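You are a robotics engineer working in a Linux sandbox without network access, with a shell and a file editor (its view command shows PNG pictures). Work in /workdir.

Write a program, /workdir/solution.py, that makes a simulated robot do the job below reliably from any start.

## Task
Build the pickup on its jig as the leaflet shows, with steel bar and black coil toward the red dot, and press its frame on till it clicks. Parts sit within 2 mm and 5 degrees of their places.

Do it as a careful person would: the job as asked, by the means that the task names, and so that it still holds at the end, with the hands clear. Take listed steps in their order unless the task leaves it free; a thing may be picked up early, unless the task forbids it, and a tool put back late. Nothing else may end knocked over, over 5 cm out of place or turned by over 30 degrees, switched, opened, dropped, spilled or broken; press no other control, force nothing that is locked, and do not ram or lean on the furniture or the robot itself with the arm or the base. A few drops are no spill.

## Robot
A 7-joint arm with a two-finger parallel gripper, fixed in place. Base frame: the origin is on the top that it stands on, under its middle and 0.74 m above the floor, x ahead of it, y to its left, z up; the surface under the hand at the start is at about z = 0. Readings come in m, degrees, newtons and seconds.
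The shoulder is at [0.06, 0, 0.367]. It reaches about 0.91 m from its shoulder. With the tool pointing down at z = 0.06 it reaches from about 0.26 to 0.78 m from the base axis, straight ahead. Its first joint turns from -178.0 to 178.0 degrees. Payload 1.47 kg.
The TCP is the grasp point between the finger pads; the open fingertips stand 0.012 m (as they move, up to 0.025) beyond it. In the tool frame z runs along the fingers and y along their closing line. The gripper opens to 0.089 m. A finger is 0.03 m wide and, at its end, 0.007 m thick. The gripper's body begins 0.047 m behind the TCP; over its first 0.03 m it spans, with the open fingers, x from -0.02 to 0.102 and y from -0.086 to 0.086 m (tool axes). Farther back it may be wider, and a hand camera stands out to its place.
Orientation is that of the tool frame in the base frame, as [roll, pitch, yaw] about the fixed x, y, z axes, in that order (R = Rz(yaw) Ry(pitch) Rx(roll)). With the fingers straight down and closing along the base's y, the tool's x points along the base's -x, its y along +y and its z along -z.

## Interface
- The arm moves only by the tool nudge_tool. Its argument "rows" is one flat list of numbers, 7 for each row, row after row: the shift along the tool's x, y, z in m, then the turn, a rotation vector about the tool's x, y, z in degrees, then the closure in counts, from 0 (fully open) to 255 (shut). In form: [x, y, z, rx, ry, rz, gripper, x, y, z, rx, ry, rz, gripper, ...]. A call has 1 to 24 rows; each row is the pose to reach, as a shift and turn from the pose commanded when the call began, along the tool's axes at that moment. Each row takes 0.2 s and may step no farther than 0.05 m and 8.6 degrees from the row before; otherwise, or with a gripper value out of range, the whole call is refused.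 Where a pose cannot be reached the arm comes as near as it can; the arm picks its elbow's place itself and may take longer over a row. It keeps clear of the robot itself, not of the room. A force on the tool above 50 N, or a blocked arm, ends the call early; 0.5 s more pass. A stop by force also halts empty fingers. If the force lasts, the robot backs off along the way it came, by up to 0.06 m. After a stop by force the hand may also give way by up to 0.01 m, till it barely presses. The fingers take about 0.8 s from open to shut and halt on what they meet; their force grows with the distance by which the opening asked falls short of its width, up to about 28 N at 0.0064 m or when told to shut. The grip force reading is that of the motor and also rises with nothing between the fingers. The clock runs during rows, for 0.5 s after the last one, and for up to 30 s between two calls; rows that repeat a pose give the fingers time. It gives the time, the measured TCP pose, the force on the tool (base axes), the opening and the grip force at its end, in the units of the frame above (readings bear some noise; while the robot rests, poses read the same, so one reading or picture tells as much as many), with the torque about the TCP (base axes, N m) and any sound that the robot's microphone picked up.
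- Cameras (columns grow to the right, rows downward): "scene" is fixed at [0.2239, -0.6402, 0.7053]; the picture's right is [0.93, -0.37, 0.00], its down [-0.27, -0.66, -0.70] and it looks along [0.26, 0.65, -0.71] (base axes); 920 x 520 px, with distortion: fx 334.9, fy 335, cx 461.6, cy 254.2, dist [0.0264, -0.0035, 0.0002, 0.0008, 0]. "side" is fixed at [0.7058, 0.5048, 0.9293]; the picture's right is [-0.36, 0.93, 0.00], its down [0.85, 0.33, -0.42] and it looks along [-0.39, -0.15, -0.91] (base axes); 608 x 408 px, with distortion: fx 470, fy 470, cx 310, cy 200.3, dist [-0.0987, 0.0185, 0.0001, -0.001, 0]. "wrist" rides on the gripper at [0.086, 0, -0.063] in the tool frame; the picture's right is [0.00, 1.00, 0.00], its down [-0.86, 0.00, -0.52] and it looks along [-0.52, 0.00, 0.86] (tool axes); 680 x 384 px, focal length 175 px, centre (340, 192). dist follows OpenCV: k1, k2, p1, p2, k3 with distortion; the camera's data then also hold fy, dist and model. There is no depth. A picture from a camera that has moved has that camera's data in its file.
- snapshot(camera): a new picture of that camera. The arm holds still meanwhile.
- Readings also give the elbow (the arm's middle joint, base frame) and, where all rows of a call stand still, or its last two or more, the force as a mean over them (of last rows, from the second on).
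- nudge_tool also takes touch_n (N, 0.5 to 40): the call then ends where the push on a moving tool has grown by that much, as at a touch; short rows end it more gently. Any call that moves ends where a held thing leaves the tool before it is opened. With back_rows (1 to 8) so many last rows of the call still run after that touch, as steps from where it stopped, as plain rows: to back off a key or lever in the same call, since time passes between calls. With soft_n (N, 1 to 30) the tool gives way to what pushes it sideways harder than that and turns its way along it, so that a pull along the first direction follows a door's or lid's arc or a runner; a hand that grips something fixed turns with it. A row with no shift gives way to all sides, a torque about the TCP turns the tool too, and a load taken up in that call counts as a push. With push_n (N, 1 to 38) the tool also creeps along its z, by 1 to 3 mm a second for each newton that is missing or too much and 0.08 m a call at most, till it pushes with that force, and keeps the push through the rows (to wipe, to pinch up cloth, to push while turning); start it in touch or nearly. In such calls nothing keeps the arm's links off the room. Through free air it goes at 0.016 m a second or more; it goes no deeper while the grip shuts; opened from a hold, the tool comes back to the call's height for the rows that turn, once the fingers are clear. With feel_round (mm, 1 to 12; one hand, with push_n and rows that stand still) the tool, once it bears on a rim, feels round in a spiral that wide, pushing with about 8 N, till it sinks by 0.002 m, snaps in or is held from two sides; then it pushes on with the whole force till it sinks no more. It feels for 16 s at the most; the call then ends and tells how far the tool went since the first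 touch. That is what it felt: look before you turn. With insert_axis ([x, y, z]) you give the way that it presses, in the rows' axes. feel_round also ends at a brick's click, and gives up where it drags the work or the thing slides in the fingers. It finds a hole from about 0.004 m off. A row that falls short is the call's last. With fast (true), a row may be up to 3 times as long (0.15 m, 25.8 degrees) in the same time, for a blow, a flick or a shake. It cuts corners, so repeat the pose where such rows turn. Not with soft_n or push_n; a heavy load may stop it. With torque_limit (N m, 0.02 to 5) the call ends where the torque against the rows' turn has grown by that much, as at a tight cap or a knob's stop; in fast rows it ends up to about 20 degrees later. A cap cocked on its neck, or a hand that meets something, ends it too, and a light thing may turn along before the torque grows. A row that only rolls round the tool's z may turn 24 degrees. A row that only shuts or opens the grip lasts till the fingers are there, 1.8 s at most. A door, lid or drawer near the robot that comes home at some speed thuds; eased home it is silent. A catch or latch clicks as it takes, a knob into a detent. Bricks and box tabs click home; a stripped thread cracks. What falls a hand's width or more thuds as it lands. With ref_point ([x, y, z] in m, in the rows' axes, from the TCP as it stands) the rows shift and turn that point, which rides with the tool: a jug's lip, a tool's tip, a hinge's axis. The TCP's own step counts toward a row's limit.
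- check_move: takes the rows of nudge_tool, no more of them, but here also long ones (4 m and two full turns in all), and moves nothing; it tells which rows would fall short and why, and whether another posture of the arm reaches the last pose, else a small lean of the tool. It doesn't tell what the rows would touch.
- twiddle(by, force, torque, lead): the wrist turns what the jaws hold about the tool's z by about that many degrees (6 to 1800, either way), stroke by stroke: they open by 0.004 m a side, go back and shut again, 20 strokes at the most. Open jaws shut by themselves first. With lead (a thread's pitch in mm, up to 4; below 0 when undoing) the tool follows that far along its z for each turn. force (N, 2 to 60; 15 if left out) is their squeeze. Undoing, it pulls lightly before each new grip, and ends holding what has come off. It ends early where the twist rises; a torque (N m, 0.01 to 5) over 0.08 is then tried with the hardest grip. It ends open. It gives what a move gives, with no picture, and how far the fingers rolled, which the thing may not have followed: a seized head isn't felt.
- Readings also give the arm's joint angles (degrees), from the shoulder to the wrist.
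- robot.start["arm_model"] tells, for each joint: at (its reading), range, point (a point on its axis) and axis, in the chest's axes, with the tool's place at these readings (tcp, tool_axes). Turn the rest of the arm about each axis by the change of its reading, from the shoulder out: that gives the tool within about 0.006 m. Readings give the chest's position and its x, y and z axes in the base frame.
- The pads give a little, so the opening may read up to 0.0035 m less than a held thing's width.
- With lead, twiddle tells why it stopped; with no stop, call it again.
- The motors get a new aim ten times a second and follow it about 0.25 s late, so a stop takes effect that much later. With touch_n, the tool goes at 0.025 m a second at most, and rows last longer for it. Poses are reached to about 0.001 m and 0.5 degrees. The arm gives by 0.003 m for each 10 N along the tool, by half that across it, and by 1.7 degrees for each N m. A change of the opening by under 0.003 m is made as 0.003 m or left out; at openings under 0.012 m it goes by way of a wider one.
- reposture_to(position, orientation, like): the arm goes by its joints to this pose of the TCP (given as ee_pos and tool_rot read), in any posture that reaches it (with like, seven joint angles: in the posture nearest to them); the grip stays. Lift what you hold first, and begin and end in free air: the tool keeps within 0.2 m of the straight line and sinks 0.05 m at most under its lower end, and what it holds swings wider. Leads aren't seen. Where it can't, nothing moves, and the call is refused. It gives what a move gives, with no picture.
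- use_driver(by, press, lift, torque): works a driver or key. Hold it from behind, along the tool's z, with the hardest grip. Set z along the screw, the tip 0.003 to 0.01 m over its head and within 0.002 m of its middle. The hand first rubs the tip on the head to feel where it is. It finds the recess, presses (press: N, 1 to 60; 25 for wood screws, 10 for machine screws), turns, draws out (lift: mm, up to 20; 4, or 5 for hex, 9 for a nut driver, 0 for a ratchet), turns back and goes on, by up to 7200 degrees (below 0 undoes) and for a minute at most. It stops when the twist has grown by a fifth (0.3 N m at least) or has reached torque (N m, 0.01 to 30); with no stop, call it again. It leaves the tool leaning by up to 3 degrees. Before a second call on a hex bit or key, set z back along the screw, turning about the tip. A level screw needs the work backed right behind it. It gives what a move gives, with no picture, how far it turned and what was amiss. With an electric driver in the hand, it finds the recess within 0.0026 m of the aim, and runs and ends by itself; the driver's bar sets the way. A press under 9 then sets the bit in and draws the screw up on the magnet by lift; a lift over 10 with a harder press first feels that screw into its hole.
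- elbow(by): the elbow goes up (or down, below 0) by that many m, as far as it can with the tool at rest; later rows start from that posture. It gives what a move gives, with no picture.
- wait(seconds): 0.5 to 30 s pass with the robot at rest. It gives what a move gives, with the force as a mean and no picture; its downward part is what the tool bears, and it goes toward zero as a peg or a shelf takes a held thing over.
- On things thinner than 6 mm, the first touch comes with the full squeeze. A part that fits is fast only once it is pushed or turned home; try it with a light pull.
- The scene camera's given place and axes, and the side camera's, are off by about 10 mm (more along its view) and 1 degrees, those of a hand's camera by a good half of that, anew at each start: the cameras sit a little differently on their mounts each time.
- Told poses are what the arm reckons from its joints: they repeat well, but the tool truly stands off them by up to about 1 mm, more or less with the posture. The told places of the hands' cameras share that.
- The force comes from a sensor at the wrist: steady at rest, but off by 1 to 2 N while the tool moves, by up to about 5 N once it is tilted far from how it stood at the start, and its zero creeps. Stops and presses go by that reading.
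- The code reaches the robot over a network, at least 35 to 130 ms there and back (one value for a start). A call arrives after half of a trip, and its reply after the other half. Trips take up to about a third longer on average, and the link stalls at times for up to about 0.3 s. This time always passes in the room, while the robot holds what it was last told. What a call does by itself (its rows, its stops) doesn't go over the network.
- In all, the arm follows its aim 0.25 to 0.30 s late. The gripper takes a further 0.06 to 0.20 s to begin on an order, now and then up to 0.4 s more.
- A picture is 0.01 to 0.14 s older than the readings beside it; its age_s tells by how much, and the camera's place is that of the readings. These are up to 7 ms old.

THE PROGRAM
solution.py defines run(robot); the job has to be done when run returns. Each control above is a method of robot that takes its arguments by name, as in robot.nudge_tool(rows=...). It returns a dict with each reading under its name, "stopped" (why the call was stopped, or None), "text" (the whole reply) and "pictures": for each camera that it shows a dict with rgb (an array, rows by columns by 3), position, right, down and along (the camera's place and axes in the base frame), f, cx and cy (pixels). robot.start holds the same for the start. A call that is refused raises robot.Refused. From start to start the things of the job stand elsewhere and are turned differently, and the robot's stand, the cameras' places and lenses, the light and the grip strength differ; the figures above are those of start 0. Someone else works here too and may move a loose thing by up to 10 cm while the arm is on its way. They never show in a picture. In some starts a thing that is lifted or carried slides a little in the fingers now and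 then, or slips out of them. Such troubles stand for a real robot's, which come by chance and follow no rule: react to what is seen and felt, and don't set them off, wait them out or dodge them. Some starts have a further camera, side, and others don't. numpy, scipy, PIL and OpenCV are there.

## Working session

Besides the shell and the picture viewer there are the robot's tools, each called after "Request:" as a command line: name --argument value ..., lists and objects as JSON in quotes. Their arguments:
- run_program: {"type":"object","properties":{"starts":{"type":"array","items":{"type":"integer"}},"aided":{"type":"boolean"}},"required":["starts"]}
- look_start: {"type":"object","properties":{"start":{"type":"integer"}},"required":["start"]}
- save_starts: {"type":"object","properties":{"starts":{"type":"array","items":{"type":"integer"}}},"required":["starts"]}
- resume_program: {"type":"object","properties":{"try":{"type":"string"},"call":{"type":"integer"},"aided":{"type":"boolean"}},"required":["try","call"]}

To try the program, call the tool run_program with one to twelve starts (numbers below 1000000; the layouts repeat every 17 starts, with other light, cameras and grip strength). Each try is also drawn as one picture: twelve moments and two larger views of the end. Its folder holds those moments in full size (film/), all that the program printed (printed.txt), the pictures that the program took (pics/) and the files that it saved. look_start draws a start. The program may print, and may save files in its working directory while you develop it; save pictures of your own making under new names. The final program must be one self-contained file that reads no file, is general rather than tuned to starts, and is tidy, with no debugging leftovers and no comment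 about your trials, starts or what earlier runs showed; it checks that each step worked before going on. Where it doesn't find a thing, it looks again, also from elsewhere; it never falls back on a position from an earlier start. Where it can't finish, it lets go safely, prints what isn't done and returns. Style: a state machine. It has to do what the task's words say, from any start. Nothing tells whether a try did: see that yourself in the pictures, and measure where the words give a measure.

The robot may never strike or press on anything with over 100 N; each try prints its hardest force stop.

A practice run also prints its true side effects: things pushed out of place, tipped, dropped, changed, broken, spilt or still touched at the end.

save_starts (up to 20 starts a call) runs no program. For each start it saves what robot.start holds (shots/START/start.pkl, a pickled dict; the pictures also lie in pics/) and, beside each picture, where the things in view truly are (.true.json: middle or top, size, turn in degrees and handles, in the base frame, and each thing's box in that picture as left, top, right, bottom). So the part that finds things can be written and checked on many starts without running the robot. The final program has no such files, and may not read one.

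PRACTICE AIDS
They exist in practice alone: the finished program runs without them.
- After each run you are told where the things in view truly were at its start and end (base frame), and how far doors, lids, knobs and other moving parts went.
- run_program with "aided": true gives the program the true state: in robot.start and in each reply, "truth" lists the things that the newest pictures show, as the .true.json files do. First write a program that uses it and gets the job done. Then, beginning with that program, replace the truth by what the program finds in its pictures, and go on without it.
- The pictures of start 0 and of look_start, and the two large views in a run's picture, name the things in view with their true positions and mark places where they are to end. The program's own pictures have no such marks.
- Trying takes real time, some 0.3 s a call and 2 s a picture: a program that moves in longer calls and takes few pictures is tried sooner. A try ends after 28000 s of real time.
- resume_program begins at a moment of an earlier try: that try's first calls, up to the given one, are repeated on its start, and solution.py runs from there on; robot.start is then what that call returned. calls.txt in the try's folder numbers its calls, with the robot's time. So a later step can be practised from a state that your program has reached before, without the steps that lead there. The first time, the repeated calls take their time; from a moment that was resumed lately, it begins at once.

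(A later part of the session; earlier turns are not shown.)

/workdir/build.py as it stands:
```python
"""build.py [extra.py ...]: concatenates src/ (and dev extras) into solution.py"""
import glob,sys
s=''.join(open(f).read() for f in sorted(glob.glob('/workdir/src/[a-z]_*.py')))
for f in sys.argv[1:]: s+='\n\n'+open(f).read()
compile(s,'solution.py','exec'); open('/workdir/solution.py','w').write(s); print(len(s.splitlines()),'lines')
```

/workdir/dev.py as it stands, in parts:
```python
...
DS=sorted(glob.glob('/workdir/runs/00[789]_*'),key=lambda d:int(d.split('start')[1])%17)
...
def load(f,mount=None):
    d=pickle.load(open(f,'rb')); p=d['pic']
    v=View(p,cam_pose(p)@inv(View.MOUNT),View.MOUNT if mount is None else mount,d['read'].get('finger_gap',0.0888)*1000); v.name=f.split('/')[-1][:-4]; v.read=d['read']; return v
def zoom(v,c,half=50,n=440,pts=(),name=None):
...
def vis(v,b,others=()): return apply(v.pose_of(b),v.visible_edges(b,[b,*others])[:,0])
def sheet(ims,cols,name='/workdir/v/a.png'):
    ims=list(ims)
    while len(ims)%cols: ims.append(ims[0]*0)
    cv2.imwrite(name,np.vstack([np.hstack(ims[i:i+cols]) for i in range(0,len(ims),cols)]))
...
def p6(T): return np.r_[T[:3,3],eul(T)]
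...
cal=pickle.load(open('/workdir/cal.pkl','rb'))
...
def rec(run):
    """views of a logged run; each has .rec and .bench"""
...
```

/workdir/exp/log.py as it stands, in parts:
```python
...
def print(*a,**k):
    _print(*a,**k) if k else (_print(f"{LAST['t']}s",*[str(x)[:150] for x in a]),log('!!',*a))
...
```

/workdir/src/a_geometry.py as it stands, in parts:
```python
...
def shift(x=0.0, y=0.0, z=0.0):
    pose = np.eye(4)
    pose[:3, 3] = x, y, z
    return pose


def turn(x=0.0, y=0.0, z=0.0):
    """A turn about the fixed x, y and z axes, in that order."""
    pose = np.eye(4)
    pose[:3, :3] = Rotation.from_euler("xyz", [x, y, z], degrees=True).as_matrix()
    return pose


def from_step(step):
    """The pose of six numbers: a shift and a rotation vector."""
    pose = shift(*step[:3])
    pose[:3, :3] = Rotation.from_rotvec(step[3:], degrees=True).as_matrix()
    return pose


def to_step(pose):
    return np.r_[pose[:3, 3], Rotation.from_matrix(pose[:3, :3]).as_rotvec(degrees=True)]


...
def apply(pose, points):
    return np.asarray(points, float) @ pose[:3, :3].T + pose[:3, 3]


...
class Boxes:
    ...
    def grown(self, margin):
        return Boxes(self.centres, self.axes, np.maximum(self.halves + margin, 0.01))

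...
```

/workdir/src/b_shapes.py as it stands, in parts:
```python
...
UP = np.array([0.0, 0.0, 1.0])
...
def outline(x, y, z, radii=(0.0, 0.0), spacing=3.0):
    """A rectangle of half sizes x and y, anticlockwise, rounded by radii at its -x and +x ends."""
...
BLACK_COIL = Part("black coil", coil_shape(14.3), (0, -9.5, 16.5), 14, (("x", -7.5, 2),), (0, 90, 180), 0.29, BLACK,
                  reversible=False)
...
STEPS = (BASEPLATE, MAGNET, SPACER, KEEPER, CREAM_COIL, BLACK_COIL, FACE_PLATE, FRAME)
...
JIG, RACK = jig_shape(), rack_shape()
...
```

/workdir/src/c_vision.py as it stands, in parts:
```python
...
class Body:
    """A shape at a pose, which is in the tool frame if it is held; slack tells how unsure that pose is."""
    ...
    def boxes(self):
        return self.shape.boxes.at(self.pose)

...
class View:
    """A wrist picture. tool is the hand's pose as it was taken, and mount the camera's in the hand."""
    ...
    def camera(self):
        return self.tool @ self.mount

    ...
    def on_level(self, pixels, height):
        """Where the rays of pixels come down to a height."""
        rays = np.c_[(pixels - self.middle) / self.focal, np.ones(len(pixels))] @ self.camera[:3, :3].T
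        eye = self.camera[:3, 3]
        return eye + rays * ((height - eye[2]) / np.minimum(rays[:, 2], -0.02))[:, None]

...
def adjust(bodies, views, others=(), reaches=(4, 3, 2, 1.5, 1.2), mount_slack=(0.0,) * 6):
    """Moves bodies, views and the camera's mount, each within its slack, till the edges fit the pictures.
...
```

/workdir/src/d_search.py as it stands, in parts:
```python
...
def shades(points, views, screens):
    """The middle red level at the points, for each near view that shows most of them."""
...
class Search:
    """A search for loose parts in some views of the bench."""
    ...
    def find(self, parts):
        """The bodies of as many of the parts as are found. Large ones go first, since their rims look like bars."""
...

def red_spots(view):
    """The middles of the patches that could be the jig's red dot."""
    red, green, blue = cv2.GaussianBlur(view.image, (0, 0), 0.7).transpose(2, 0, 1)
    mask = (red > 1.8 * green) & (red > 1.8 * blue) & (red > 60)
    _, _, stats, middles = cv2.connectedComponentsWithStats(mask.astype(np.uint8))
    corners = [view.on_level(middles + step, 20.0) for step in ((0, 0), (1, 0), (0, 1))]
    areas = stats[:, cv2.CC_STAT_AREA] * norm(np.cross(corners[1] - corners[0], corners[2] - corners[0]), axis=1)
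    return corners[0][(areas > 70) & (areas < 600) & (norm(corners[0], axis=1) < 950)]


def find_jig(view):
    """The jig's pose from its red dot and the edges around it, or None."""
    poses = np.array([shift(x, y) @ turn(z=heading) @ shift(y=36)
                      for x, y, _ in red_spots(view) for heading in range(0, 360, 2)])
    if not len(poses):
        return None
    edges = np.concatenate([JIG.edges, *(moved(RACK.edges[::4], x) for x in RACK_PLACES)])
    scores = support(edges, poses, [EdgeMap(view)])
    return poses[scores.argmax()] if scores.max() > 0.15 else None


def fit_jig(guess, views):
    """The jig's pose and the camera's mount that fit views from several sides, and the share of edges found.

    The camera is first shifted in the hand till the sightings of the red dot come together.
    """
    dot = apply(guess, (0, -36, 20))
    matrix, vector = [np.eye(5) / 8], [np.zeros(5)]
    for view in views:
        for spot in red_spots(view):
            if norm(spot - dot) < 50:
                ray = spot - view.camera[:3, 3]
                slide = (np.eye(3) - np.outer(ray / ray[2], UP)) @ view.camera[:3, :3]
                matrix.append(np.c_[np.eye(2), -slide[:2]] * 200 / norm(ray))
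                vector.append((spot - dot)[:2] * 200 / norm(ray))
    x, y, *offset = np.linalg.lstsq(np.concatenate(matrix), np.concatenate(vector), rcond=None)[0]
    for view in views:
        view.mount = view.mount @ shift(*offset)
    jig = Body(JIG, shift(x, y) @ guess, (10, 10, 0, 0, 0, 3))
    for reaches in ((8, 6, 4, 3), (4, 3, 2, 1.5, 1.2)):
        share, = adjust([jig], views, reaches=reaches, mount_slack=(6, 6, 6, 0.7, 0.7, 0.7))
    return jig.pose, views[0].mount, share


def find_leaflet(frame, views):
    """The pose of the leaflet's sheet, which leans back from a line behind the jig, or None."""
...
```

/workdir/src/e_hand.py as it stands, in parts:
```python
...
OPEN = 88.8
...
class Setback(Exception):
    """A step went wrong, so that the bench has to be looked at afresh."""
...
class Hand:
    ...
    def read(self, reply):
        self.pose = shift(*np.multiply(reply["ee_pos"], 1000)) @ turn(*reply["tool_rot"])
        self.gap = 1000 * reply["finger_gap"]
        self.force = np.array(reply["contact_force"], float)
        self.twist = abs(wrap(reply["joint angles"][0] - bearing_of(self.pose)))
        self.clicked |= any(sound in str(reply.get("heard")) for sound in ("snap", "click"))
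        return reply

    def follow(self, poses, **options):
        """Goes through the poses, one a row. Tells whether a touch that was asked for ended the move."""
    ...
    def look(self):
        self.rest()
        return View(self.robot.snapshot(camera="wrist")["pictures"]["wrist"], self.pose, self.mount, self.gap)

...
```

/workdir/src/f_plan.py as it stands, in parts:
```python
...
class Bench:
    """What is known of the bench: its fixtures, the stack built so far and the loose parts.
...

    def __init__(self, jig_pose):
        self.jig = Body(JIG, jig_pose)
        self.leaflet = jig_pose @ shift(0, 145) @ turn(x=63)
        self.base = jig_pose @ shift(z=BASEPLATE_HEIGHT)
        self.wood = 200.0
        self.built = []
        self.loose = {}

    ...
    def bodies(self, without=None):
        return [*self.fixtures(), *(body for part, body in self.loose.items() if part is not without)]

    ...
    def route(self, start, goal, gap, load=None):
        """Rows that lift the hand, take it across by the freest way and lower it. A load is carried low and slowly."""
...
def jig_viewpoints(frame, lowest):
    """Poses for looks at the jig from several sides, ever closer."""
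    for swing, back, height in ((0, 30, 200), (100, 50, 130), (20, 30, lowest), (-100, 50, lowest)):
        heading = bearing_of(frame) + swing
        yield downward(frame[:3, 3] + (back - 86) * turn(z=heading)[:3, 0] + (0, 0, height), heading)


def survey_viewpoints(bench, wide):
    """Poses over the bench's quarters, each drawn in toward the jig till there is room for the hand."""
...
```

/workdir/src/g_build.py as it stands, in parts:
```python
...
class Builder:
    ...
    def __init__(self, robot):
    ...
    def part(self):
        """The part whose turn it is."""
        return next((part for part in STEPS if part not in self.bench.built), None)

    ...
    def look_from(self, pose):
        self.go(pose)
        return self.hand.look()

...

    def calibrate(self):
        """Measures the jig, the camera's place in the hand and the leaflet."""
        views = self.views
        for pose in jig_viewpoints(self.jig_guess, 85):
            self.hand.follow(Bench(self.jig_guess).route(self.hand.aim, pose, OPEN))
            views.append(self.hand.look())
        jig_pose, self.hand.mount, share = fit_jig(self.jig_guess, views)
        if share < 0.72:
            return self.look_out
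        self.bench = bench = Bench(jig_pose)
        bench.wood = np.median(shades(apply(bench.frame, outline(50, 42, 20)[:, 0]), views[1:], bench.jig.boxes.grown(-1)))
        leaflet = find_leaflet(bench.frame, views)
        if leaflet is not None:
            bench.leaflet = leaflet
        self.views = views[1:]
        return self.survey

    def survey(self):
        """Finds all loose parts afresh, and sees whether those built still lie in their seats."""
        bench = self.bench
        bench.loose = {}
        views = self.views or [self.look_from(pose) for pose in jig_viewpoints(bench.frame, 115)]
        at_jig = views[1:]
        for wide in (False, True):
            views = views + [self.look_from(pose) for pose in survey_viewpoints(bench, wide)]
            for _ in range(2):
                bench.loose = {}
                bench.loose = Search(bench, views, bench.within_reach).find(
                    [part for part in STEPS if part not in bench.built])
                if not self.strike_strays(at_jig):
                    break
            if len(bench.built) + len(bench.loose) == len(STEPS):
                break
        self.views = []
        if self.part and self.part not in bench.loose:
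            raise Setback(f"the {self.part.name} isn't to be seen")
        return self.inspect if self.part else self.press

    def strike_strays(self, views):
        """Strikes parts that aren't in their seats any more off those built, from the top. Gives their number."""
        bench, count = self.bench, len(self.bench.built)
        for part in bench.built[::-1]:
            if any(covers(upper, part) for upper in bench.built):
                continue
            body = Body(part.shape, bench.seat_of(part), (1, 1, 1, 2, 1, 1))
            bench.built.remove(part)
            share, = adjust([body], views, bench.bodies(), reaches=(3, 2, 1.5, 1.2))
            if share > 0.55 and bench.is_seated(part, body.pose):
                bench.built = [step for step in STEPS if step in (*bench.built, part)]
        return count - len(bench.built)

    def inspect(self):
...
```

```bash
cd /workdir && export OMP_NUM_THREADS=1; cat > t1.py <<'EOF'
from dev import *
for d in DS:
    J,M=cal[d]; out=[]
    for n in ['look0','look1','jig0','jig1','jig2','jig3','jig4']:
        view=load(f'{d}/{n}.pkl',M)
        red, green, blue = cv2.GaussianBlur(view.image, (0, 0), 0.7).transpose(2, 0, 1)
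        mask = (red > 1.8 * green) & (red > 1.8 * blue) & (red > 60)
        _, lab, stats, middles = cv2.connectedComponentsWithStats(mask.astype(np.uint8))
        corners = [view.on_level(middles + step, 20.0) for step in ((0, 0), (1, 0), (0, 1))]
        areas = stats[:, cv2.CC_STAT_AREA] * norm(np.cross(corners[1] - corners[0], corners[2] - corners[0]), axis=1)
        for k in range(1,len(areas)):
            q=apply(inv(J),corners[0][k])
            if areas[k]>50 and norm(q[:2]-(0,-36))<70: out.append((n,q[:2].round().astype(int).tolist(),int(areas[k]),round(float(np.median((red/green)[lab==k])),1)))
    print(d[-7:],[o[2:] for o in out if norm(np.array(o[1])-(0,-36))<2],[o for o in out if norm(np.array(o[1])-(0,-36))>=2])
EOF
python3 t1.py
```

```text
_start0 [(161, 2.3), (249, 2.7), (247, 2.8), (249, 3.3), (249, 2.9), (253, 3.7)] [('look0', [2, -35], 208, 2.5)]
start18 [(219, 2.5), (207, 2.3), (251, 2.6), (254, 2.8), (262, 3.5), (256, 3.0), (259, 3.8)] [('jig1', [8, -54], 52, 2.7)]
start19 [(236, 2.4), (209, 2.3), (267, 3.0), (259, 3.0), (262, 3.9), (259, 3.4), (265, 4.4)] [('jig1', [14, 13], 182, 1.8), ('jig1', [-17, 13], 75, 1.8)]
start20 [(226, 2.5), (209, 2.3), (259, 3.0), (245, 2.6), (261, 3.6), (257, 3.1), (257, 3.9)] [('jig0', [-9, 19], 112, 1.9), ('jig1', [2, 15], 60, 1.8)]
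start21 [(212, 2.5), (184, 2.2), (254, 2.9), (249, 3.1), (255, 3.8), (253, 3.2), (259, 4.1)] []
_start5 [(190, 2.1), (200, 2.4), (256, 2.7), (252, 2.7), (260, 3.5), (253, 2.9), (257, 3.7)] []
start23 [(244, 2.5), (179, 2.3), (259, 3.5), (250, 2.8), (259, 4.1), (253, 3.2), (258, 4.0)] []
start24 [(289, 3.6), (282, 3.6), (285, 4.3), (269, 3.7), (277, 4.8)] [('look0', [0, -34], 294, 3.0), ('look1', [0, -34], 269, 2.6), ('jig0', [-29, 15], 394, 1.9), ('jig0', [17, 15], 56, 1.9), ('jig1', [-6, 12], 456, 2.0), ('jig2', [-7, 17], 68, 1.9)]
start25 [(195, 2.3), (137, 2.2), (252, 3.3), (235, 2.7), (249, 3.8), (246, 2.9), (250, 3.8)] []
start26 [(185, 2.5), (120, 2.3), (247, 3.2), (227, 2.6), (244, 3.9), (241, 2.9), (246, 3.8)] []
start27 [(248, 2.4), (271, 3.2), (268, 3.1), (263, 3.7), (259, 3.3), (266, 4.2)] [('look1', [2, -35], 228, 2.3), ('jig0', [-11, 17], 247, 1.9), ('jig1', [-4, 13], 548, 1.9)]
start28 [(169, 2.3), (167, 2.3), (252, 3.1), (239, 2.8), (248, 3.2), (249, 3.0), (251, 3.7)] []
start29 [(257, 2.8), (251, 3.1), (253, 3.3), (244, 2.8), (254, 3.7)] [('look0', [0, -34], 204, 2.2), ('look1', [1, -34], 201, 2.2)]
start30 [(149, 2.2), (200, 2.3), (256, 3.1), (250, 2.9), (256, 3.3), (253, 2.9), (258, 3.7)] []
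start31 [(209, 2.3), (182, 2.3), (259, 3.4), (249, 3.1), (257, 3.8), (252, 3.1), (255, 4.1)] []
start32 [(149, 2.2), (138, 2.2), (246, 2.8), (232, 2.6), (241, 2.9), (243, 2.7), (247, 3.3)] []
start33 [(253, 3.2), (235, 2.8), (257, 3.9), (244, 3.1), (252, 3.9)] [('look0', [1, -34], 207, 2.3), ('look1', [1, -34], 183, 2.2)]
```

```bash
cd /workdir && export OMP_NUM_THREADS=1; python3 - <<'EOF'
s=open('src/d_search.py').read()
a=s.index("def red_spots("); b=s.index("def find_jig(")
s=s[:a]+'''def red_spots(view):
    """The middles of the patches that could be the jig's red dot, the reddest first."""
    image = cv2.GaussianBlur(view.image, (0, 0), 0.7)
    redness, spots = image[..., 0] / (image[..., 1:].max(2) + 1) * (image[..., 0] > 50), []
    for least in (2.9, 2.3, 1.85, 1.5):
        _, _, stats, middles = cv2.connectedComponentsWithStats((redness > least).astype(np.uint8))
        middle, right, below = (view.on_level(middles + step, 20.0) for step in ((0, 0), (1, 0), (0, 1)))
        areas = stats[:, cv2.CC_STAT_AREA] * norm(np.cross(right - middle, below - middle), axis=1)
        spots += [spot for spot in middle[(areas > 110) & (areas < 500) & (norm(middle, axis=1) < 950)]
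                  if all(norm(spot - known) > 4 for known in spots)]
    return spots


'''+s[b:]
s=s.replace('''        for spot in red_spots(view):
            if norm(spot - dot) < 50:
                ray = spot - view.camera[:3, 3]
                slide = (np.eye(3) - np.outer(ray / ray[2], UP)) @ view.camera[:3, :3]
                matrix.append(np.c_[np.eye(2), -slide[:2]] * 200 / norm(ray))
                vector.append((spot - dot)[:2] * 200 / norm(ray))
''','''        for spot in [spot for spot in red_spots(view) if norm(spot - dot) < 45][:1]:
            ray = spot - view.camera[:3, 3]
            slide = (np.eye(3) - np.outer(ray / ray[2], UP)) @ view.camera[:3, :3]
            matrix.append(np.c_[np.eye(2), -slide[:2]] * 200 / norm(ray))
            vector.append((spot - dot)[:2] * 200 / norm(ray))
''')
s=s.replace('''    jig = Body(JIG, shift(x, y) @ guess, (10, 10, 0, 0, 0, 3))
    for reaches in ((8, 6, 4, 3), (4, 3, 2, 1.5, 1.2)):
        share, = adjust([jig], views, reaches=reaches, mount_slack=(6, 6, 6, 0.7, 0.7, 0.7))
    return jig.pose, views[0].mount, share
''','''    return refit_jig(shift(x, y) @ guess, views, (8, 6, 4, 3, 3, 2, 1.5, 1.2))


def refit_jig(pose, views, reaches):
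    jig = Body(JIG, pose, (10, 10, 0, 0, 0, 3))
    share, = adjust([jig], views, reaches=reaches, mount_slack=(6, 6, 6, 0.7, 0.7, 0.7))
    return jig.pose, views[0].mount, share
''')
open('src/d_search.py','w').write(s)
EOF
cat > t1.py <<'EOF'
from dev import *
for r,ks in (('020',range(5)),('019',range(2,7))):
    A=rec(r); V=[A[k] for k in ks]
    for v in V: v.mount=View.MOUNT
    J,M,sh=fit_jig(find_jig(V[0]),V); print(sh,to_step(inv(View.MOUNT)@M),p6(J))
    V+=A[ks[-1]+1:ks[-1]+9]
    for v in V: v.mount=M
    J,M,sh=refit_jig(J,V,(4,3,2,1.5,1.2)); print(sh,to_step(inv(View.MOUNT)@M),p6(J))
rng=np.random.default_rng(0)
for d in DS:
    M0=View.MOUNT@from_step(rng.normal(size=6)*(5,5,5,.3,.3,.3))
    V=[load(f'{d}/{n}.pkl',M0) for n in ['look0','jig0','jig1','jig2','jig3','jig4'] if os.path.exists(f'{d}/{n}.pkl')]
    g=find_jig(V[0]); J,M,sh=fit_jig(g,V); print(d[-7:],len(V),len(red_spots(V[0])),round(sh,2),to_step(inv(cal[d][1])@M),to_step(inv(cal[d][0])@J)[[0,1,5]],end=' ')
    V+=[load(f'{d}/survey{k}.pkl',M) for k in range(8)]
    J,M,sh=refit_jig(J,V,(4,3,2,1.5,1.2)); print(round(sh,2),to_step(inv(cal[d][1])@M),to_step(inv(cal[d][0])@J)[[0,1,5]])
EOF
python3 t1.py
```

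```text
0.8633165829145729 [-5.47 -2.62  4.16  0.37 -0.19 -0.46] [499.65  97.09   0.     0.     0.     0.63]
0.8723479490806223 [-5.08 -2.28  3.97  0.37 -0.46  0.09] [499.84  97.02   0.     0.     0.     0.04]
0.8513513513513513 [-5.06 -2.53  4.01  0.35 -0.51  0.17] [499.64  97.15   0.     0.     0.    -0.04]
0.8711571675302245 [-4.97 -2.2   3.91  0.38 -0.5   0.11] [499.75  97.05   0.     0.     0.     0.04]
_start0 6 6 0.92 [-0.2  -0.18  0.82  0.    0.06 -0.1 ] [-0.07  0.08  0.11] 0.95 [-0.   -0.05  0.67  0.02  0.01 -0.02] [ 0.06 -0.04  0.02]
start18 6 5 0.93 [ 0.1  -0.42  1.05 -0.03 -0.07  0.08] [ 0.15  0.35 -0.09] 0.94 [-0.07 -0.23  0.76 -0.03 -0.01  0.01] [ 0.15  0.17 -0.01]
start19 6 6 0.93 [-0.16 -0.4   0.9  -0.03  0.06 -0.16] [-0.08  0.13  0.18] 0.94 [ 0.11 -0.12  0.65  0.01 -0.03 -0.03] [ 0.08 -0.03  0.02]
start20 6 5 0.93 [-0.17 -0.14  0.89  0.03  0.06 -0.15] [-0.06  0.01  0.17] 0.95 [ 0.06 -0.1   0.75  0.04 -0.02 -0.01] [ 0.11 -0.04  0.  ]
start21 6 6 0.92 [-0.2  -0.35  0.78 -0.05  0.07 -0.16] [ 0.04 -0.07  0.16] 0.95 [-0.14 -0.2   0.58 -0.02  0.02  0.03] [ 0.11 -0.01 -0.03]
_start5 6 6 0.9 [-0.24 -0.42  0.88 -0.04  0.04 -0.06] [0.1  0.14 0.07] 0.93 [-0.   -0.15  0.67  0.   -0.02 -0.01] [0.15 0.03 0.  ]
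start23 6 8 0.91 [-0.31 -0.41  0.62 -0.03  0.05 -0.09] [-0.07  0.13  0.08] 0.93 [-0.13 -0.1   0.57  0.01  0.02  0.  ] [ 0.13 -0.02 -0.  ]
start24 6 24 0.92 [-0.34 -0.27  1.09  0.01  0.12 -0.17] [-0.02 -0.12  0.19] 0.94 [-0.01 -0.17  0.77  0.01  0.01  0.01] [ 0.05 -0.08 -0.01]
start25 6 4 0.9 [-0.27 -0.53  0.31 -0.09  0.1  -0.11] [-0.05  0.    0.13] Traceback (most recent call last):
  File "/workdir/t1.py", line 14, in <module>
    V+=[load(f'{d}/survey{k}.pkl',M) for k in range(8)]
        ~~~~^^^^^^^^^^^^^^^^^^^^^^^^
  File "/workdir/dev.py", line 10, in load
    d=pickle.load(open(f,'rb')); p=d['pic']
                  ~~~~^^^^^^^^
FileNotFoundError: [Errno 2] No such file or directory: '/workdir/runs/008_start25/survey1.pkl'
```

```bash
cd /workdir && export OMP_NUM_THREADS=1; python3 - <<'EOF'
s=open('src/g_build.py').read()
a=s.index("    def calibrate(self):"); b=s.index("    def strike_strays")
s=s[:a]+'''    def calibrate(self):
        """Measures the jig, the camera's place in the hand and the leaflet."""
        bench, views = Bench(self.jig_guess), self.views
        for pose in jig_viewpoints(bench.frame, 85):
            self.hand.follow(bench.route(self.hand.aim, pose, OPEN))
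            views.append(self.hand.look())
        jig_pose, self.hand.mount, share = fit_jig(bench.frame, views)
        if share < 0.72:
            return self.look_out
        self.bench = bench = Bench(jig_pose, find_leaflet(jig_pose, views))
        views += [self.look_from(pose) for pose in survey_viewpoints(bench, wide=False)]
        jig_pose, self.hand.mount, _ = refit_jig(jig_pose, views, (4, 3, 2, 1.5, 1.2))
        self.bench = bench = Bench(jig_pose, bench.leaflet)
        self.views = views[1:]
        bench.wood = np.median(shades(apply(jig_pose, outline(50, 42, 20)[:, 0]), views[1:5], bench.jig.boxes.grown(-1)))
        return self.survey

    def survey(self):
        """Finds all loose parts afresh, and sees whether those built still lie in their seats."""
        bench = self.bench
        bench.loose = {}
        views = self.views or [self.look_from(pose) for pose in (*jig_viewpoints(bench.frame, 115),
                                                                 *survey_viewpoints(bench, wide=False))]
        self.views = []
        self.strike_strays(views[1:4])
        missing = [part for part in STEPS if part not in bench.built]
        found = Search(bench, views, bench.within_reach).find(missing)
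        if len(found) < len(missing):
            views += [self.look_from(pose) for pose in survey_viewpoints(bench, wide=True)]
            found = Search(bench, views, bench.within_reach).find(missing)
        bench.loose = found
        if self.part and self.part not in found:
            raise Setback(f"the {self.part.name} isn't to be seen")
        return self.inspect if self.part else self.press

'''+s[b:]
s=s.replace('''from the top. Gives their number."""
        bench, count = self.bench, len(self.bench.built)
''','''from the top."""
        bench = self.bench
''').replace("        return count - len(bench.built)\n","")
open('src/g_build.py','w').write(s)
s=open('src/f_plan.py').read()
s=s.replace("def __init__(self, jig_pose):","def __init__(self, jig_pose, leaflet=None):").replace("self.leaflet = jig_pose @ shift(0, 145) @ turn(x=63)","self.leaflet = jig_pose @ shift(0, 145) @ turn(x=63) if leaflet is None else leaflet")
open('src/f_plan.py','w').write(s)
EOF
python3 build.py exp/log.py
```

```text
1651 lines
```

Request:
run_program --starts '[41]'

```text
start 41: the program ran to its end; ended at 1574 s after 1154 calls; force stops 0; side effects: none; picture: runs/021_start41/film.png
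truly, at the start (base frame, m): brass baseplate middle [0.362, -0.114, 0.014], turned -172.0 degrees; bar magnet middle [0.607, 0.008, 0.003], turned 89.0 degrees; steel keeper bar middle [0.511, 0.236, 0.003], turned 10.0 degrees; maple spacer middle [0.747, 0.154, 0.003], turned 127.0 degrees; black coil middle [0.609, 0.199, 0.01], turned 92.0 degrees; cream coil middle [0.402, 0.192, 0.009], turned 172.0 degrees; walnut face plate middle [0.67, 0.007, 0.018], turned 0.0 degrees; nickel pickup frame middle [0.5, -0.082, 0.012], turned 155.0 degrees
truly, at the end (base frame, m): brass baseplate middle [0.5, 0.097, 0.039], turned 180.0 degrees; bar magnet middle [0.501, 0.098, 0.039], turned 0.0 degrees; steel keeper bar middle [0.501, 0.088, 0.039], turned 180.0 degrees; maple spacer middle [0.501, 0.107, 0.039], turned 180.0 degrees; black coil middle [0.552, -0.012, 0.007], turned 0.0 degrees; cream coil middle [0.5, 0.107, 0.047], turned 0.0 degrees; walnut face plate middle [0.67, 0.007, 0.018], turned 0.0 degrees; nickel pickup frame middle [0.5, -0.082, 0.012], turned 155.0 degrees; leaflet middle [0.468, 0.39, 0.133], turned 2.0 degrees
303.4s Setback in 'relay': stopped in row 12: the held thing left the tool; the commanded pose is now the measured one
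1317.1s Setback in 'take': stopped in row 4: the held thing left the tool; the commanded pose is now the measured one
1427.5s Setback in 'relay': stopped in row 3: the held thing left the tool; the commanded pose is now the measured one
1571.0s Not done: the black coil isn't in its seat; the face plate isn't in its seat; the frame isn't in its seat; the frame hasn't clicked.
views 159 real 895 cpu 49
```

```bash
cd /workdir && cut -c1-220 runs/021_start41/log.txt | head -230
```

```text
[0.0s c0 v0] look_out  q [-98 -53  66 125  47  86 131]
[6.6s c5 v1] calibrate  q [  1 -53  -1 152  -1  57   1]
   share [88]
   share [87]
[66.8s c52 v13] survey baseplate q [ 142  -49 -131   89  -41   61  -69]
   found baseplate:[-137, -210, 0, -3, 0, 8] magnet:[107, -89, 0, 1, 0, -90] spacer:[248, 58, 0, 11, 0, -53] steel bar:[11, 140, 0, 11, 0, 10] cream coil:[-98, 95, 4, 0, -7, 171] black coil:[112, 101, 3, -20, 0, 92] face
[66.8s c52 v13] inspect baseplate q [ 142  -49 -131   89  -41   61  -69]
   examine 0.79 [-138.6 -210.3    0.5    1.7    0.1    8.1]
   plan (True, 42, 4.0, array([  0. ,   0. ,  27.1, 180. ,   0. ,   0. ]), 'tilt', 0)
[96.7s c68 v16] take baseplate q [  6  12 -19 156  16  14 112]
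   share [75]
   gap 42.0 [-0.1  0.5  0. ]
[122.7s c88 v17] align baseplate q [-14  18  -4 157  14   5 -39]
   in hand grid [ 0.  0.  0.  0. -0. -0.]
   share [71 83] [-0.2 -0.2 -0.4 -0.4  0.3  0.4]
   insert [ 0.6  0.  -0.6] [0.  0.8 2.2]
[145.5s c106 v18] check baseplate q [ 23  24  -9 133  10  24   4]
   share [62 86]
   seated? baseplate True [ 0.3  0.1 -0.6  0.7 -0.1  0. ]
[149.3s c111 v20] inspect magnet q [ 25  17  -9 145  10  18   7]
   examine 0.46 [106.7 -89.5  -0.3   2.3   0.5  89.4]
   plan (array([  50., -110.,    0.,    0.,    0.,   -0.]), 58, 4.5, array([  0. ,   5.9,  22.9, 180. ,   0. , -90. ]), 'tilt', 0)
[164.7s c123 v23] take magnet q [ 34  47 -35 102  38  43 119]
   share [79]
   gap 58.0 [ 0.4  0.7 -0.2]
[187.7s c139 v24] relay magnet q [ 10  42  -9 110  12  29  -7]
   stop stopped in row 11: the force on the tool changed by as much  [550.7  -7.5  23.1] [ 0.4  0.7 -0.2]
[199.1s c145 v24] inspect magnet q [ 27  37 -26 122  34  28  65]
   examine 0.54 [  50.4 -110.8    0.1   -4.3   -0.3    0.5]
   plan (True, 10, 4.0, array([  0. ,   0. ,  27.3, 180. ,   0. ,   0. ]), 'tilt', 0)
[213.5s c156 v27] take magnet q [ -10   30    5  122   -5   28 -101]
   share [71]
   gap 10.0 [ 0.7  0.9 -0.3]
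[239.3s c176 v28] align magnet q [ 10  35 -11 122  15  24 -14]
   in hand grid [ 0. -0.  0. -0.  0.  0.]
   share [90 92 66] [-0.2 -0.1  0.1 -0.  -0.2 -0. ]
   insert [0.3 0.2 0.1] [-0.3  0.4  2.8]
[256.5s c188 v29] check magnet q [ 25  23 -12 132   9  26   6]
   share [87 91]
   seated? magnet True [ 0.2  0.4  0.3 -0.7  0.1  0.1]
[261.5s c194 v31] inspect spacer q [ 27  16 -11 145  10  19   7]
   examine 0.84 [246.9  56.9   0.5  -2.5  -0.2 127.2]
   plan (array([  50., -110.,    0.,   -0.,    0.,   -0.]), 7.5, 4.5, array([  0. ,   0. ,  26.5, 180. ,   0. ,   0. ]), 'tilt', 0)
[277.2s c206 v34] take spacer q [ 28  69 -31  55  33  62 139]
   share [83]
   gap 7.5 [ 0.5  0.7 -0.1]
[300.6s c220 v35] relay spacer q [   8   73   11   49  -12   59 -110]
   stop stopped in row 12: the held thing left the tool; the command [624.3  50.6  67.7] [ 0.6  0.1 -0.7]
!! Setback in 'relay': stopped in row 12: the held thing left the tool; the commanded pose is now the measured one
[303.4s c221 v35] recover spacer q [  9  41  -4 104   5  35 -46]
[309.4s c225 v35] survey spacer q [  9  34  -5 105   4  42 -46]
   audit [76.]
   seated? magnet True [-0.2  0.1 -0.1 -1.7  0.4  0.2]
   found spacer:[168, -22, 10, 98, 0, -85] steel bar:[11, 140, 0, 12, 0, 10] cream coil:[-98, 95, 3, 1, -6, 171] black coil:[112, 101, 2, 20, 0, -88] face plate:[170, -90, 15, -3, -1, 1] frame:[0, -180, 0, -2, 0, -25]
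[367.6s c271 v47] inspect spacer q [ 136  -57 -118   88  -54   68  -62]
   examine 0.62 [167.6 -21.9   9.6  80.5  -0.4 -84.4]
   plan (array([  50. , -110. ,    5.1,   37.3,    0. ,  180. ]), np.float64(58.0), 4.5, array([ -0. ,  23.8,   6.8, 180. ,  54. ,  90. ]), 'tilt', 36)
[398.9s c287 v50] take spacer q [12 47 -7 91  8 43 62]
   share [57]
   gap 58.0 [ 0.6  0.  -0.4]
[427.1s c309 v51] relay spacer q [ 13  47  -8 120 -12 -22  16]
   stop stopped in row 13: the force on the tool changed by as much  [550.  -27.7  24.9] [0.5 0.7 0.4]
[440.1s c315 v51] inspect spacer q [-24  35  16 120  15  29  66]
   examine 0.81 [  49.6 -113.2    0.6    1.1   -0.1 -175.8]
   plan (True, 58, 4.0, array([ -0. ,  12. ,  22.9, 180. ,   0. ,  90. ]), 'tilt', 0)
[456.1s c327 v54] take spacer q [-42  37  36 120 -38  35 -78]
   share [82]
   gap 58.0 [ 0.4  0.3 -0.8]
[484.8s c348 v55] align spacer q [ -8  35   4 122  -6  23  87]
   in hand grid [-0. -0.  0. -0.  0.  0.]
   share [88 76 58] [ 0.1  0.1  0.  -1.7  0.1 -0.2]
   stop stopped in row 15: the force on the tool changed by as much  [500.3 117.7  59.4] [0.5 0.5 0.1]
   insert [0.  0.1 0.7] [0.5 0.5 0.1]
[514.1s c369 v56] check spacer q [-30  32  42 130 -38  31 -48]
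   share [94 85]
   seated? spacer True [-0.1 -1.1 -0.  -4.9  0.2 -0.5]
[519.1s c375 v58] inspect steel bar q [-36  28  38 134 -38  29 -46]
   examine 0.69 [ 10.7 138.9   0.2  -0.6  -0.5  10.4]
   plan (True, 58, 4.0, array([ -0. , -12. ,  22.9, 180. ,   0. ,  90. ]), 'tilt', 0)
[534.0s c387 v61] take steel bar q [ 18  32  12 119 -13  30 100]
   share [80]
   gap 58.0 [0.2 0.8 0. ]
[555.0s c404 v62] align steel bar q [ 21  38   7 117 -11  26 117]
   in hand grid [-0.  0.  0.  0. -0.  0.]
   share [92 72 62] [ 0.2 -0.3 -0.1 -0.9 -0.  -0.1]
   insert [ 0.4 -0.5 -0.1] [-1.8  0.5  3.9]
[585.4s c426 v63] check steel bar q [-35  30  42 131 -39  31 -53]
   share [77 91]
   seated? steel bar True [ 0.4 -0.6  0.   0.6  0.1  0.1]
[590.4s c432 v65] inspect cream coil q [-39  28  39 135 -38  28 -50]
   examine 0.78 [-98.3  95.    4.5   2.4  -5.7 171.9]
   plan (array([  50., -110.,    0.,    0.,    0.,   -0.]), 18.4, 4.5, array([  0. ,   0. ,  26.7, 180. ,   0. ,   0. ]), 'tilt', 6)
[605.1s c444 v68] take cream coil q [  9  19  20 144 -20  19 108]
   share [94]
   gap 18.0 [ 0.1  0.5 -0.6]
[637.3s c467 v69] relay cream coil q [ -30   44   53  133  -59   41 -103]
   stop stopped in row 12: the force on the tool changed by as much  [551.2 -12.4  27.3] [ 0.1  0.9 -0.4]
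[652.7s c474 v69] inspect cream coil q [-25  35  22 122 -28  28  18]
   examine 0.82 [  50.8 -109.8    1.2    0.7    0.     0.4]
   plan (True, 64, 4.0, array([ -0. ,   7. ,  22.3, 180. ,   0. ,  90. ]), 'tilt', 0)
[666.1s c485 v72] take cream coil q [  0  32   0 119   0  30 140]
   share [88]
   gap 63.5 [ 0.   1.1 -0.4]
[689.0s c499 v73] align cream coil q [-39  44  36 119 -49  33 -57]
   in hand grid [ 0.  -0.4  0.  -4.  -0.  -0. ]
   share [53 82 66] [ 0.2 -0.6 -0.7 -1.5 -0.1  0.2]
   insert [0.1 0.6 0. ] [-1.7  1.2  4.4]
[704.9s c511 v74] check cream coil q [-35  33  46 130 -43  34 -46]
   share [77 89]
   seated? cream coil True [-0.2 -0.4  0.  -2.8 -0.1 -0. ]
[709.8s c517 v76] inspect black coil q [-41  28  44 134 -40  30 -44]
   examine 0.56 [111.3 101.6   1.5 -19.2   0.1  92. ]
   plan (array([  50., -110.,    0.,   -0.,    0.,   -0.]), 18.4, 4.5, array([  0. ,   0. ,  32.4, 180. ,   0. ,   0. ]), 'tilt', 19)
[724.6s c529 v79] take black coil q [ 10  42  14 100 -15  39  92]
   share [61]
   gap 18.0 [ 0.6  0.8 -1.2]
[755.5s c552 v80] relay black coil q [ -4  44  23 112 -72  20 -15]
   stop stopped in row 13: the force on the tool changed by as much  [551.2 -13.   30.7] [ 0.   0.8 -0.1]
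[767.9s c558 v80] inspect black coil q [-26  35  23 122 -28  29  18]
   examine 0.76 [  52.6 -109.2   -1.4    3.7    0.4    0.4]
   plan (array([  50., -110.,    0.,   -0.,    0.,   -0.]), 18.4, 4.5, array([  0. ,   0. ,  29.9, 180. ,   0. ,   0. ]), 'tilt', 4)
[781.2s c569 v83] take black coil q [  0  32   0 119   0  30 141]
   share [73]
   gap 18.5 [0.  1.  0.1]
[810.0s c591 v84] relay black coil q [-30  39  26 120 -28  28  15]
   stop stopped in row 13: the force on the tool changed by as much  [549.9 -13.1  29.2] [-0.3  0.9 -0.1]
[820.0s c597 v84] inspect black coil q [-27  35  24 122 -28  29  18]
   examine 0.78 [  50.  -109.2   -1.6    3.6    0.4   -0. ]
   plan (array([  50., -110.,    0.,   -0.,    0.,   -0.]), 18.4, 4.5, array([  0. ,   0. ,  29.9, 180. ,   0. ,   0. ]), 'tilt', 4)
[834.4s c609 v87] take black coil q [  0  32   0 119  -1  29 141]
   share [73]
   gap 18.5 [ 0.3  0.7 -0.5]
[863.5s c631 v88] relay black coil q [-30  38  25 121 -27  27  15]
   stop stopped in row 13: the force on the tool changed by as much  [551.4 -13.4  28.9] [-0.2  1.2 -0.4]
[874.9s c638 v88] inspect black coil q [-27  35  24 122 -29  29  19]
   examine 0.77 [  50.6 -108.7   -1.8    3.8    0.2   -0.1]
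   plan (array([  50., -110.,    0.,   -0.,    0.,   -0.]), 18.4, 4.5, array([  0. ,   0. ,  29.9, 180. ,   0. ,   0. ]), 'tilt', 4)
[889.4s c650 v91] take black coil q [  0  32   1 119  -2  29 142]
   share [72]
   gap 18.5 [ 0.5  0.7 -0.3]
[910.1s c664 v92] relay black coil q [-30  39  26 120 -26  28  15]
   stop stopped in row 13: the force on the tool changed by as much  [549.  -12.1  29. ] [-0.1  0.8  0.2]
[920.4s c670 v92] inspect black coil q [-28  35  25 122 -30  29  20]
   examine 0.75 [  48.5 -108.7   -2.     3.5    0.4   -0.3]
   plan (array([  50., -110.,    0.,   -0.,    0.,   -0.]), 18.4, 4.5, array([  0. ,   0. ,  29.9, 180. ,   0. ,   0. ]), 'tilt', 4)
[934.9s c682 v95] take black coil q [ -1  32   1 119  -1  30 142]
   share [72]
   gap 18.5 [0.5 0.9 0. ]
[963.0s c703 v96] relay black coil q [-31  39  26 121 -29  27  17]
   stop stopped in row 13: the force on the tool changed by as much  [550.2 -12.5  28.5] [0.4 1.1 0.3]
[972.6s c709 v96] inspect black coil q [-27  35  24 122 -30  28  20]
   examine 0.76 [  51.1 -108.8   -1.7    3.9    0.    -0.2]
   plan (array([  50., -110.,    0.,   -0.,    0.,   -0.]), 18.4, 4.5, array([  0. ,   0. ,  29.9, 180. ,   0. ,   0. ]), 'tilt', 4)
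[987.0s c721 v99] take black coil q [ -1  32   1 119  -2  29 142]
   share [70]
   gap 18.5 [ 0.3  1.  -0.1]
[1011.9s c739 v100] relay black coil q [-32  39  27 121 -28  27  16]
   stop stopped in row 13: the force on the tool changed by as much  [549.8 -12.1  29.1] [ 0.4  1.1 -0.6]
[1023.1s c746 v100] inspect black coil q [-27  35  24 122 -30  28  20]
   examine 0.77 [  49.7 -108.2   -1.4    4.4    0.7    0.2]
   plan (array([  50., -110.,    0.,   -0.,    0.,   -0.]), 18.4, 4.5, array([  0. ,   0. ,  29.9, 180. ,   0. ,   0. ]), 'tilt', 4)
[1037.5s c758 v103] take black coil q [ -1  32   2 119  -2  30 142]
   share [72]
   gap 18.5 [-0.2  1.   0.1]
[1064.4s c778 v104] relay black coil q [-33  40  28 120 -28  28  15]
   stop stopped in row 13: the force on the tool changed by as much  [550.5 -13.1  29. ] [-0.1  1.1  0.1]
[1074.9s c784 v104] inspect black coil q [-28  35  25 122 -30  29  20]
   examine 0.78 [  51.1 -109.3   -1.6    3.3    0.2    0.1]
   plan (array([  50., -110.,    0.,   -0.,    0.,   -0.]), 18.4, 4.5, array([  0. ,   0. ,  29.9, 180. ,   0. ,   0. ]), 'tilt', 3)
[1089.2s c796 v107] take black coil q [ -2  32   2 119  -2  30 142]
   share [70]
   gap 18.5 [ 0.2  0.6 -0.2]
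[1117.1s c817 v108] relay black coil q [-32  39  27 120 -29  28  17]
   stop stopped in row 13: the force on the tool changed by as much  [549.9 -12.7  28.6] [ 0.1  1.5 -0.2]
[1128.0s c824 v108] inspect black coil q [-28  35  25 122 -30  29  20]
   examine 0.79 [  50.6 -108.9   -1.7    4.2    0.4   -0.2]
   plan (array([  50., -110.,    0.,   -0.,    0.,   -0.]), 18.4, 4.5, array([  0. ,   0. ,  29.9, 180. ,   0. ,   0. ]), 'tilt', 4)
[1142.2s c836 v111] take black coil q [ -2  32   2 119  -2  30 142]
   share [73]
   gap 18.5 [ 0.1  0.7 -0.6]
[1162.2s c849 v112] relay black coil q [-33  39  28 121 -29  28  16]
   stop stopped in row 13: the force on the tool changed by as much  [550.8 -12.1  28.5] [ 0.3  1.2 -0.1]
[1172.1s c855 v112] inspect black coil q [-28  36  25 122 -30  29  20]
   examine 0.77 [  51.3 -108.3   -1.8    3.2    0.2   -0.3]
   plan (array([  50., -110.,    0.,   -0.,    0.,   -0.]), 18.4, 4.5, array([  0. ,   0. ,  29.9, 180. ,   0. ,   0. ]), 'tilt', 3)
[1186.6s c867 v115] take black coil q [ -2  32   2 119  -2  29 142]
   share [71]
   gap 18.5 [0.5 1.2 0.2]
[1213.7s c887 v116] relay black coil q [-31  39  27 120 -29  28  17]
   stop stopped in row 13: the force on the tool changed by as much  [550.3 -12.4  28.2] [0.3 1.2 0.3]
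[1223.9s c893 v116] inspect black coil q [-28  36  25 122 -30  29  20]
   examine 0.73 [  49.1 -108.3   -1.6    4.2    0.6   -0.1]
   plan (array([  50., -110.,    0.,   -0.,    0.,   -0.]), 18.4, 4.5, array([  0. ,   0. ,  29.9, 180. ,   0. ,   0. ]), 'tilt', 4)
[1236.9s c904 v119] take black coil q [ -1  32   2 119  -2  30 142]
   share [71]
   gap 18.5 [0.1 0.6 0.4]
[1264.7s c925 v120] relay black coil q [-32  39  27 121 -28  28  15]
   stop stopped in row 13: the force on the tool changed by as much  [549.9 -12.7  28.6] [0.2 1.3 0.5]
[1274.6s c931 v120] inspect black coil q [-29  36  26 122 -31  29  20]
   examine 0.77 [  49.9 -109.1   -1.6    3.6    0.6   -0. ]
   plan (array([  50., -110.,    0.,   -0.,    0.,   -0.]), 18.4, 4.5, array([  0. ,   0. ,  29.9, 180. ,   0. ,   0. ]), 'tilt', 4)
[1288.0s c942 v123] take black coil q [ -2  32   2 119  -2  29 142]
   share [71]
   gap 18.5 [ 0.3  1.3 -0.1]
   stop stopped in row 4: the held thing left the tool; the commande [550.  -14.8  48.3] [0.3 1.1 0.2]
!! Setback in 'take': stopped in row 4: the held thing left the tool; the commanded pose is now the measured one
[1317.1s c964 v124] recover black coil q [-32  39  27 120 -30  28  17]
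[1325.3s c969 v124] survey black coil q [-38  28  35 122 -21  37  11]
   audit [86.]
   seated? cream coil True [-0.4  0.1  0.8 -0.9 -0.3 -0.3]
   audit [73.]
   seated? steel bar True [-0.  -0.5  0.3 -4.5 -0.4 -0.4]
   found black coil:[50, -112, -1, 4, 0, 2] face plate:[169, -90, 16, -1, 0, -180] frame:[0, -179, 0, -1, 0, -25]
[1384.4s c1014 v136] inspect black coil q [  14   39  -19   91   15   53 -101]
   examine 0.79 [  49.4 -112.2   -1.7    2.6    0.2    2. ]
   plan (array([  50., -110.,    0.,   -0.,    0.,   -0.]), 18.4, 4.5, array([  0. ,   0. ,  29.9, 180. ,   0. ,   0. ]), 'tilt', 3)
[1401.8s c1026 v139] take black coil q [ 44  36 -42 125  44  34   9]
   share [72]
   gap 18.0 [0.1 1.  0. ]
[1426.3s c1046 v140] relay black coil q [ 28  40 -29 120  43  32 -35]
   stop stopped in row 3: the held thing left the tool; the commande [550.7 -12.2  43.6] [0.2 0.8 0.7]
!! Setback in 'relay': stopped in row 3: the held thing left the tool; the commanded pose is now the measured one
[1427.5s c1047 v140] recover black coil q [ 31  41 -30 120  41  30 -30]
[1435.3s c1052 v140] survey black coil q [ 38  29 -40 122  30  38 -23]
   audit [85.]
   seated? cream coil True [-0.3  0.   0.7 -1.  -0.2 -0.2]
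   audit [78.]
   seated? steel bar True [ 0.1 -0.4  0.6 -4.  -0.7 -0.5]
   found black coil:[49, -114, -1, -1, 0, -23] face plate:[170, -90, 15, -2, 0, 1] frame:[0, -179, 0, 0, 0, 155]
[1493.3s c1099 v152] inspect black coil q [ 136  -56 -120   88  -51   66  -63]
```

```bash
cd /workdir && export OMP_NUM_THREADS=1; cat > t1.py <<'EOF'
from dev import *
A=rec('021'); V=A[84:87]; b=V[0].bench; part=BLACK_COIL
g=b.loose[part].pose
free=Body(part.shape,g,(2,2,2,6,4,4)); print(adjust([free],V,b.bodies(without=part),reaches=(3,2,1.5,1.2)),p6(inv(b.frame)@free.pose))
ims=[zoom(v,free.centre,42,500) for v in V]
ims+=[zoom(v,free.centre,42,500,[vis(v,free)]) for v in V]
lev=Body(part.shape,g,(2,2,0,0,0,4)); print(adjust([lev],V,b.bodies(without=part),reaches=(3,2,1.5,1.2)),p6(inv(b.frame)@lev.pose))
ims+=[zoom(v,free.centre,42,500,[vis(v,lev)]) for v in V]
sheet([np.clip(i*1.8,0,255).astype(np.uint8) for i in ims],3)
for v in V: print(p6(inv(b.frame)@v.camera))
EOF
python3 t1.py
```

```text
[0.76] [  49.95 -109.18   -1.58    3.56    0.39   -0.02]
[0.7] [  50.01 -110.      0.     -0.     -0.     -0.18]
[  74.64 -103.73  140.02  149.09   -0.05  -90.37]
[  72.19 -203.5   140.43  148.88    0.36 -170.26]
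[   6.33 -152.    140.35  149.09    0.66  129.52]
```

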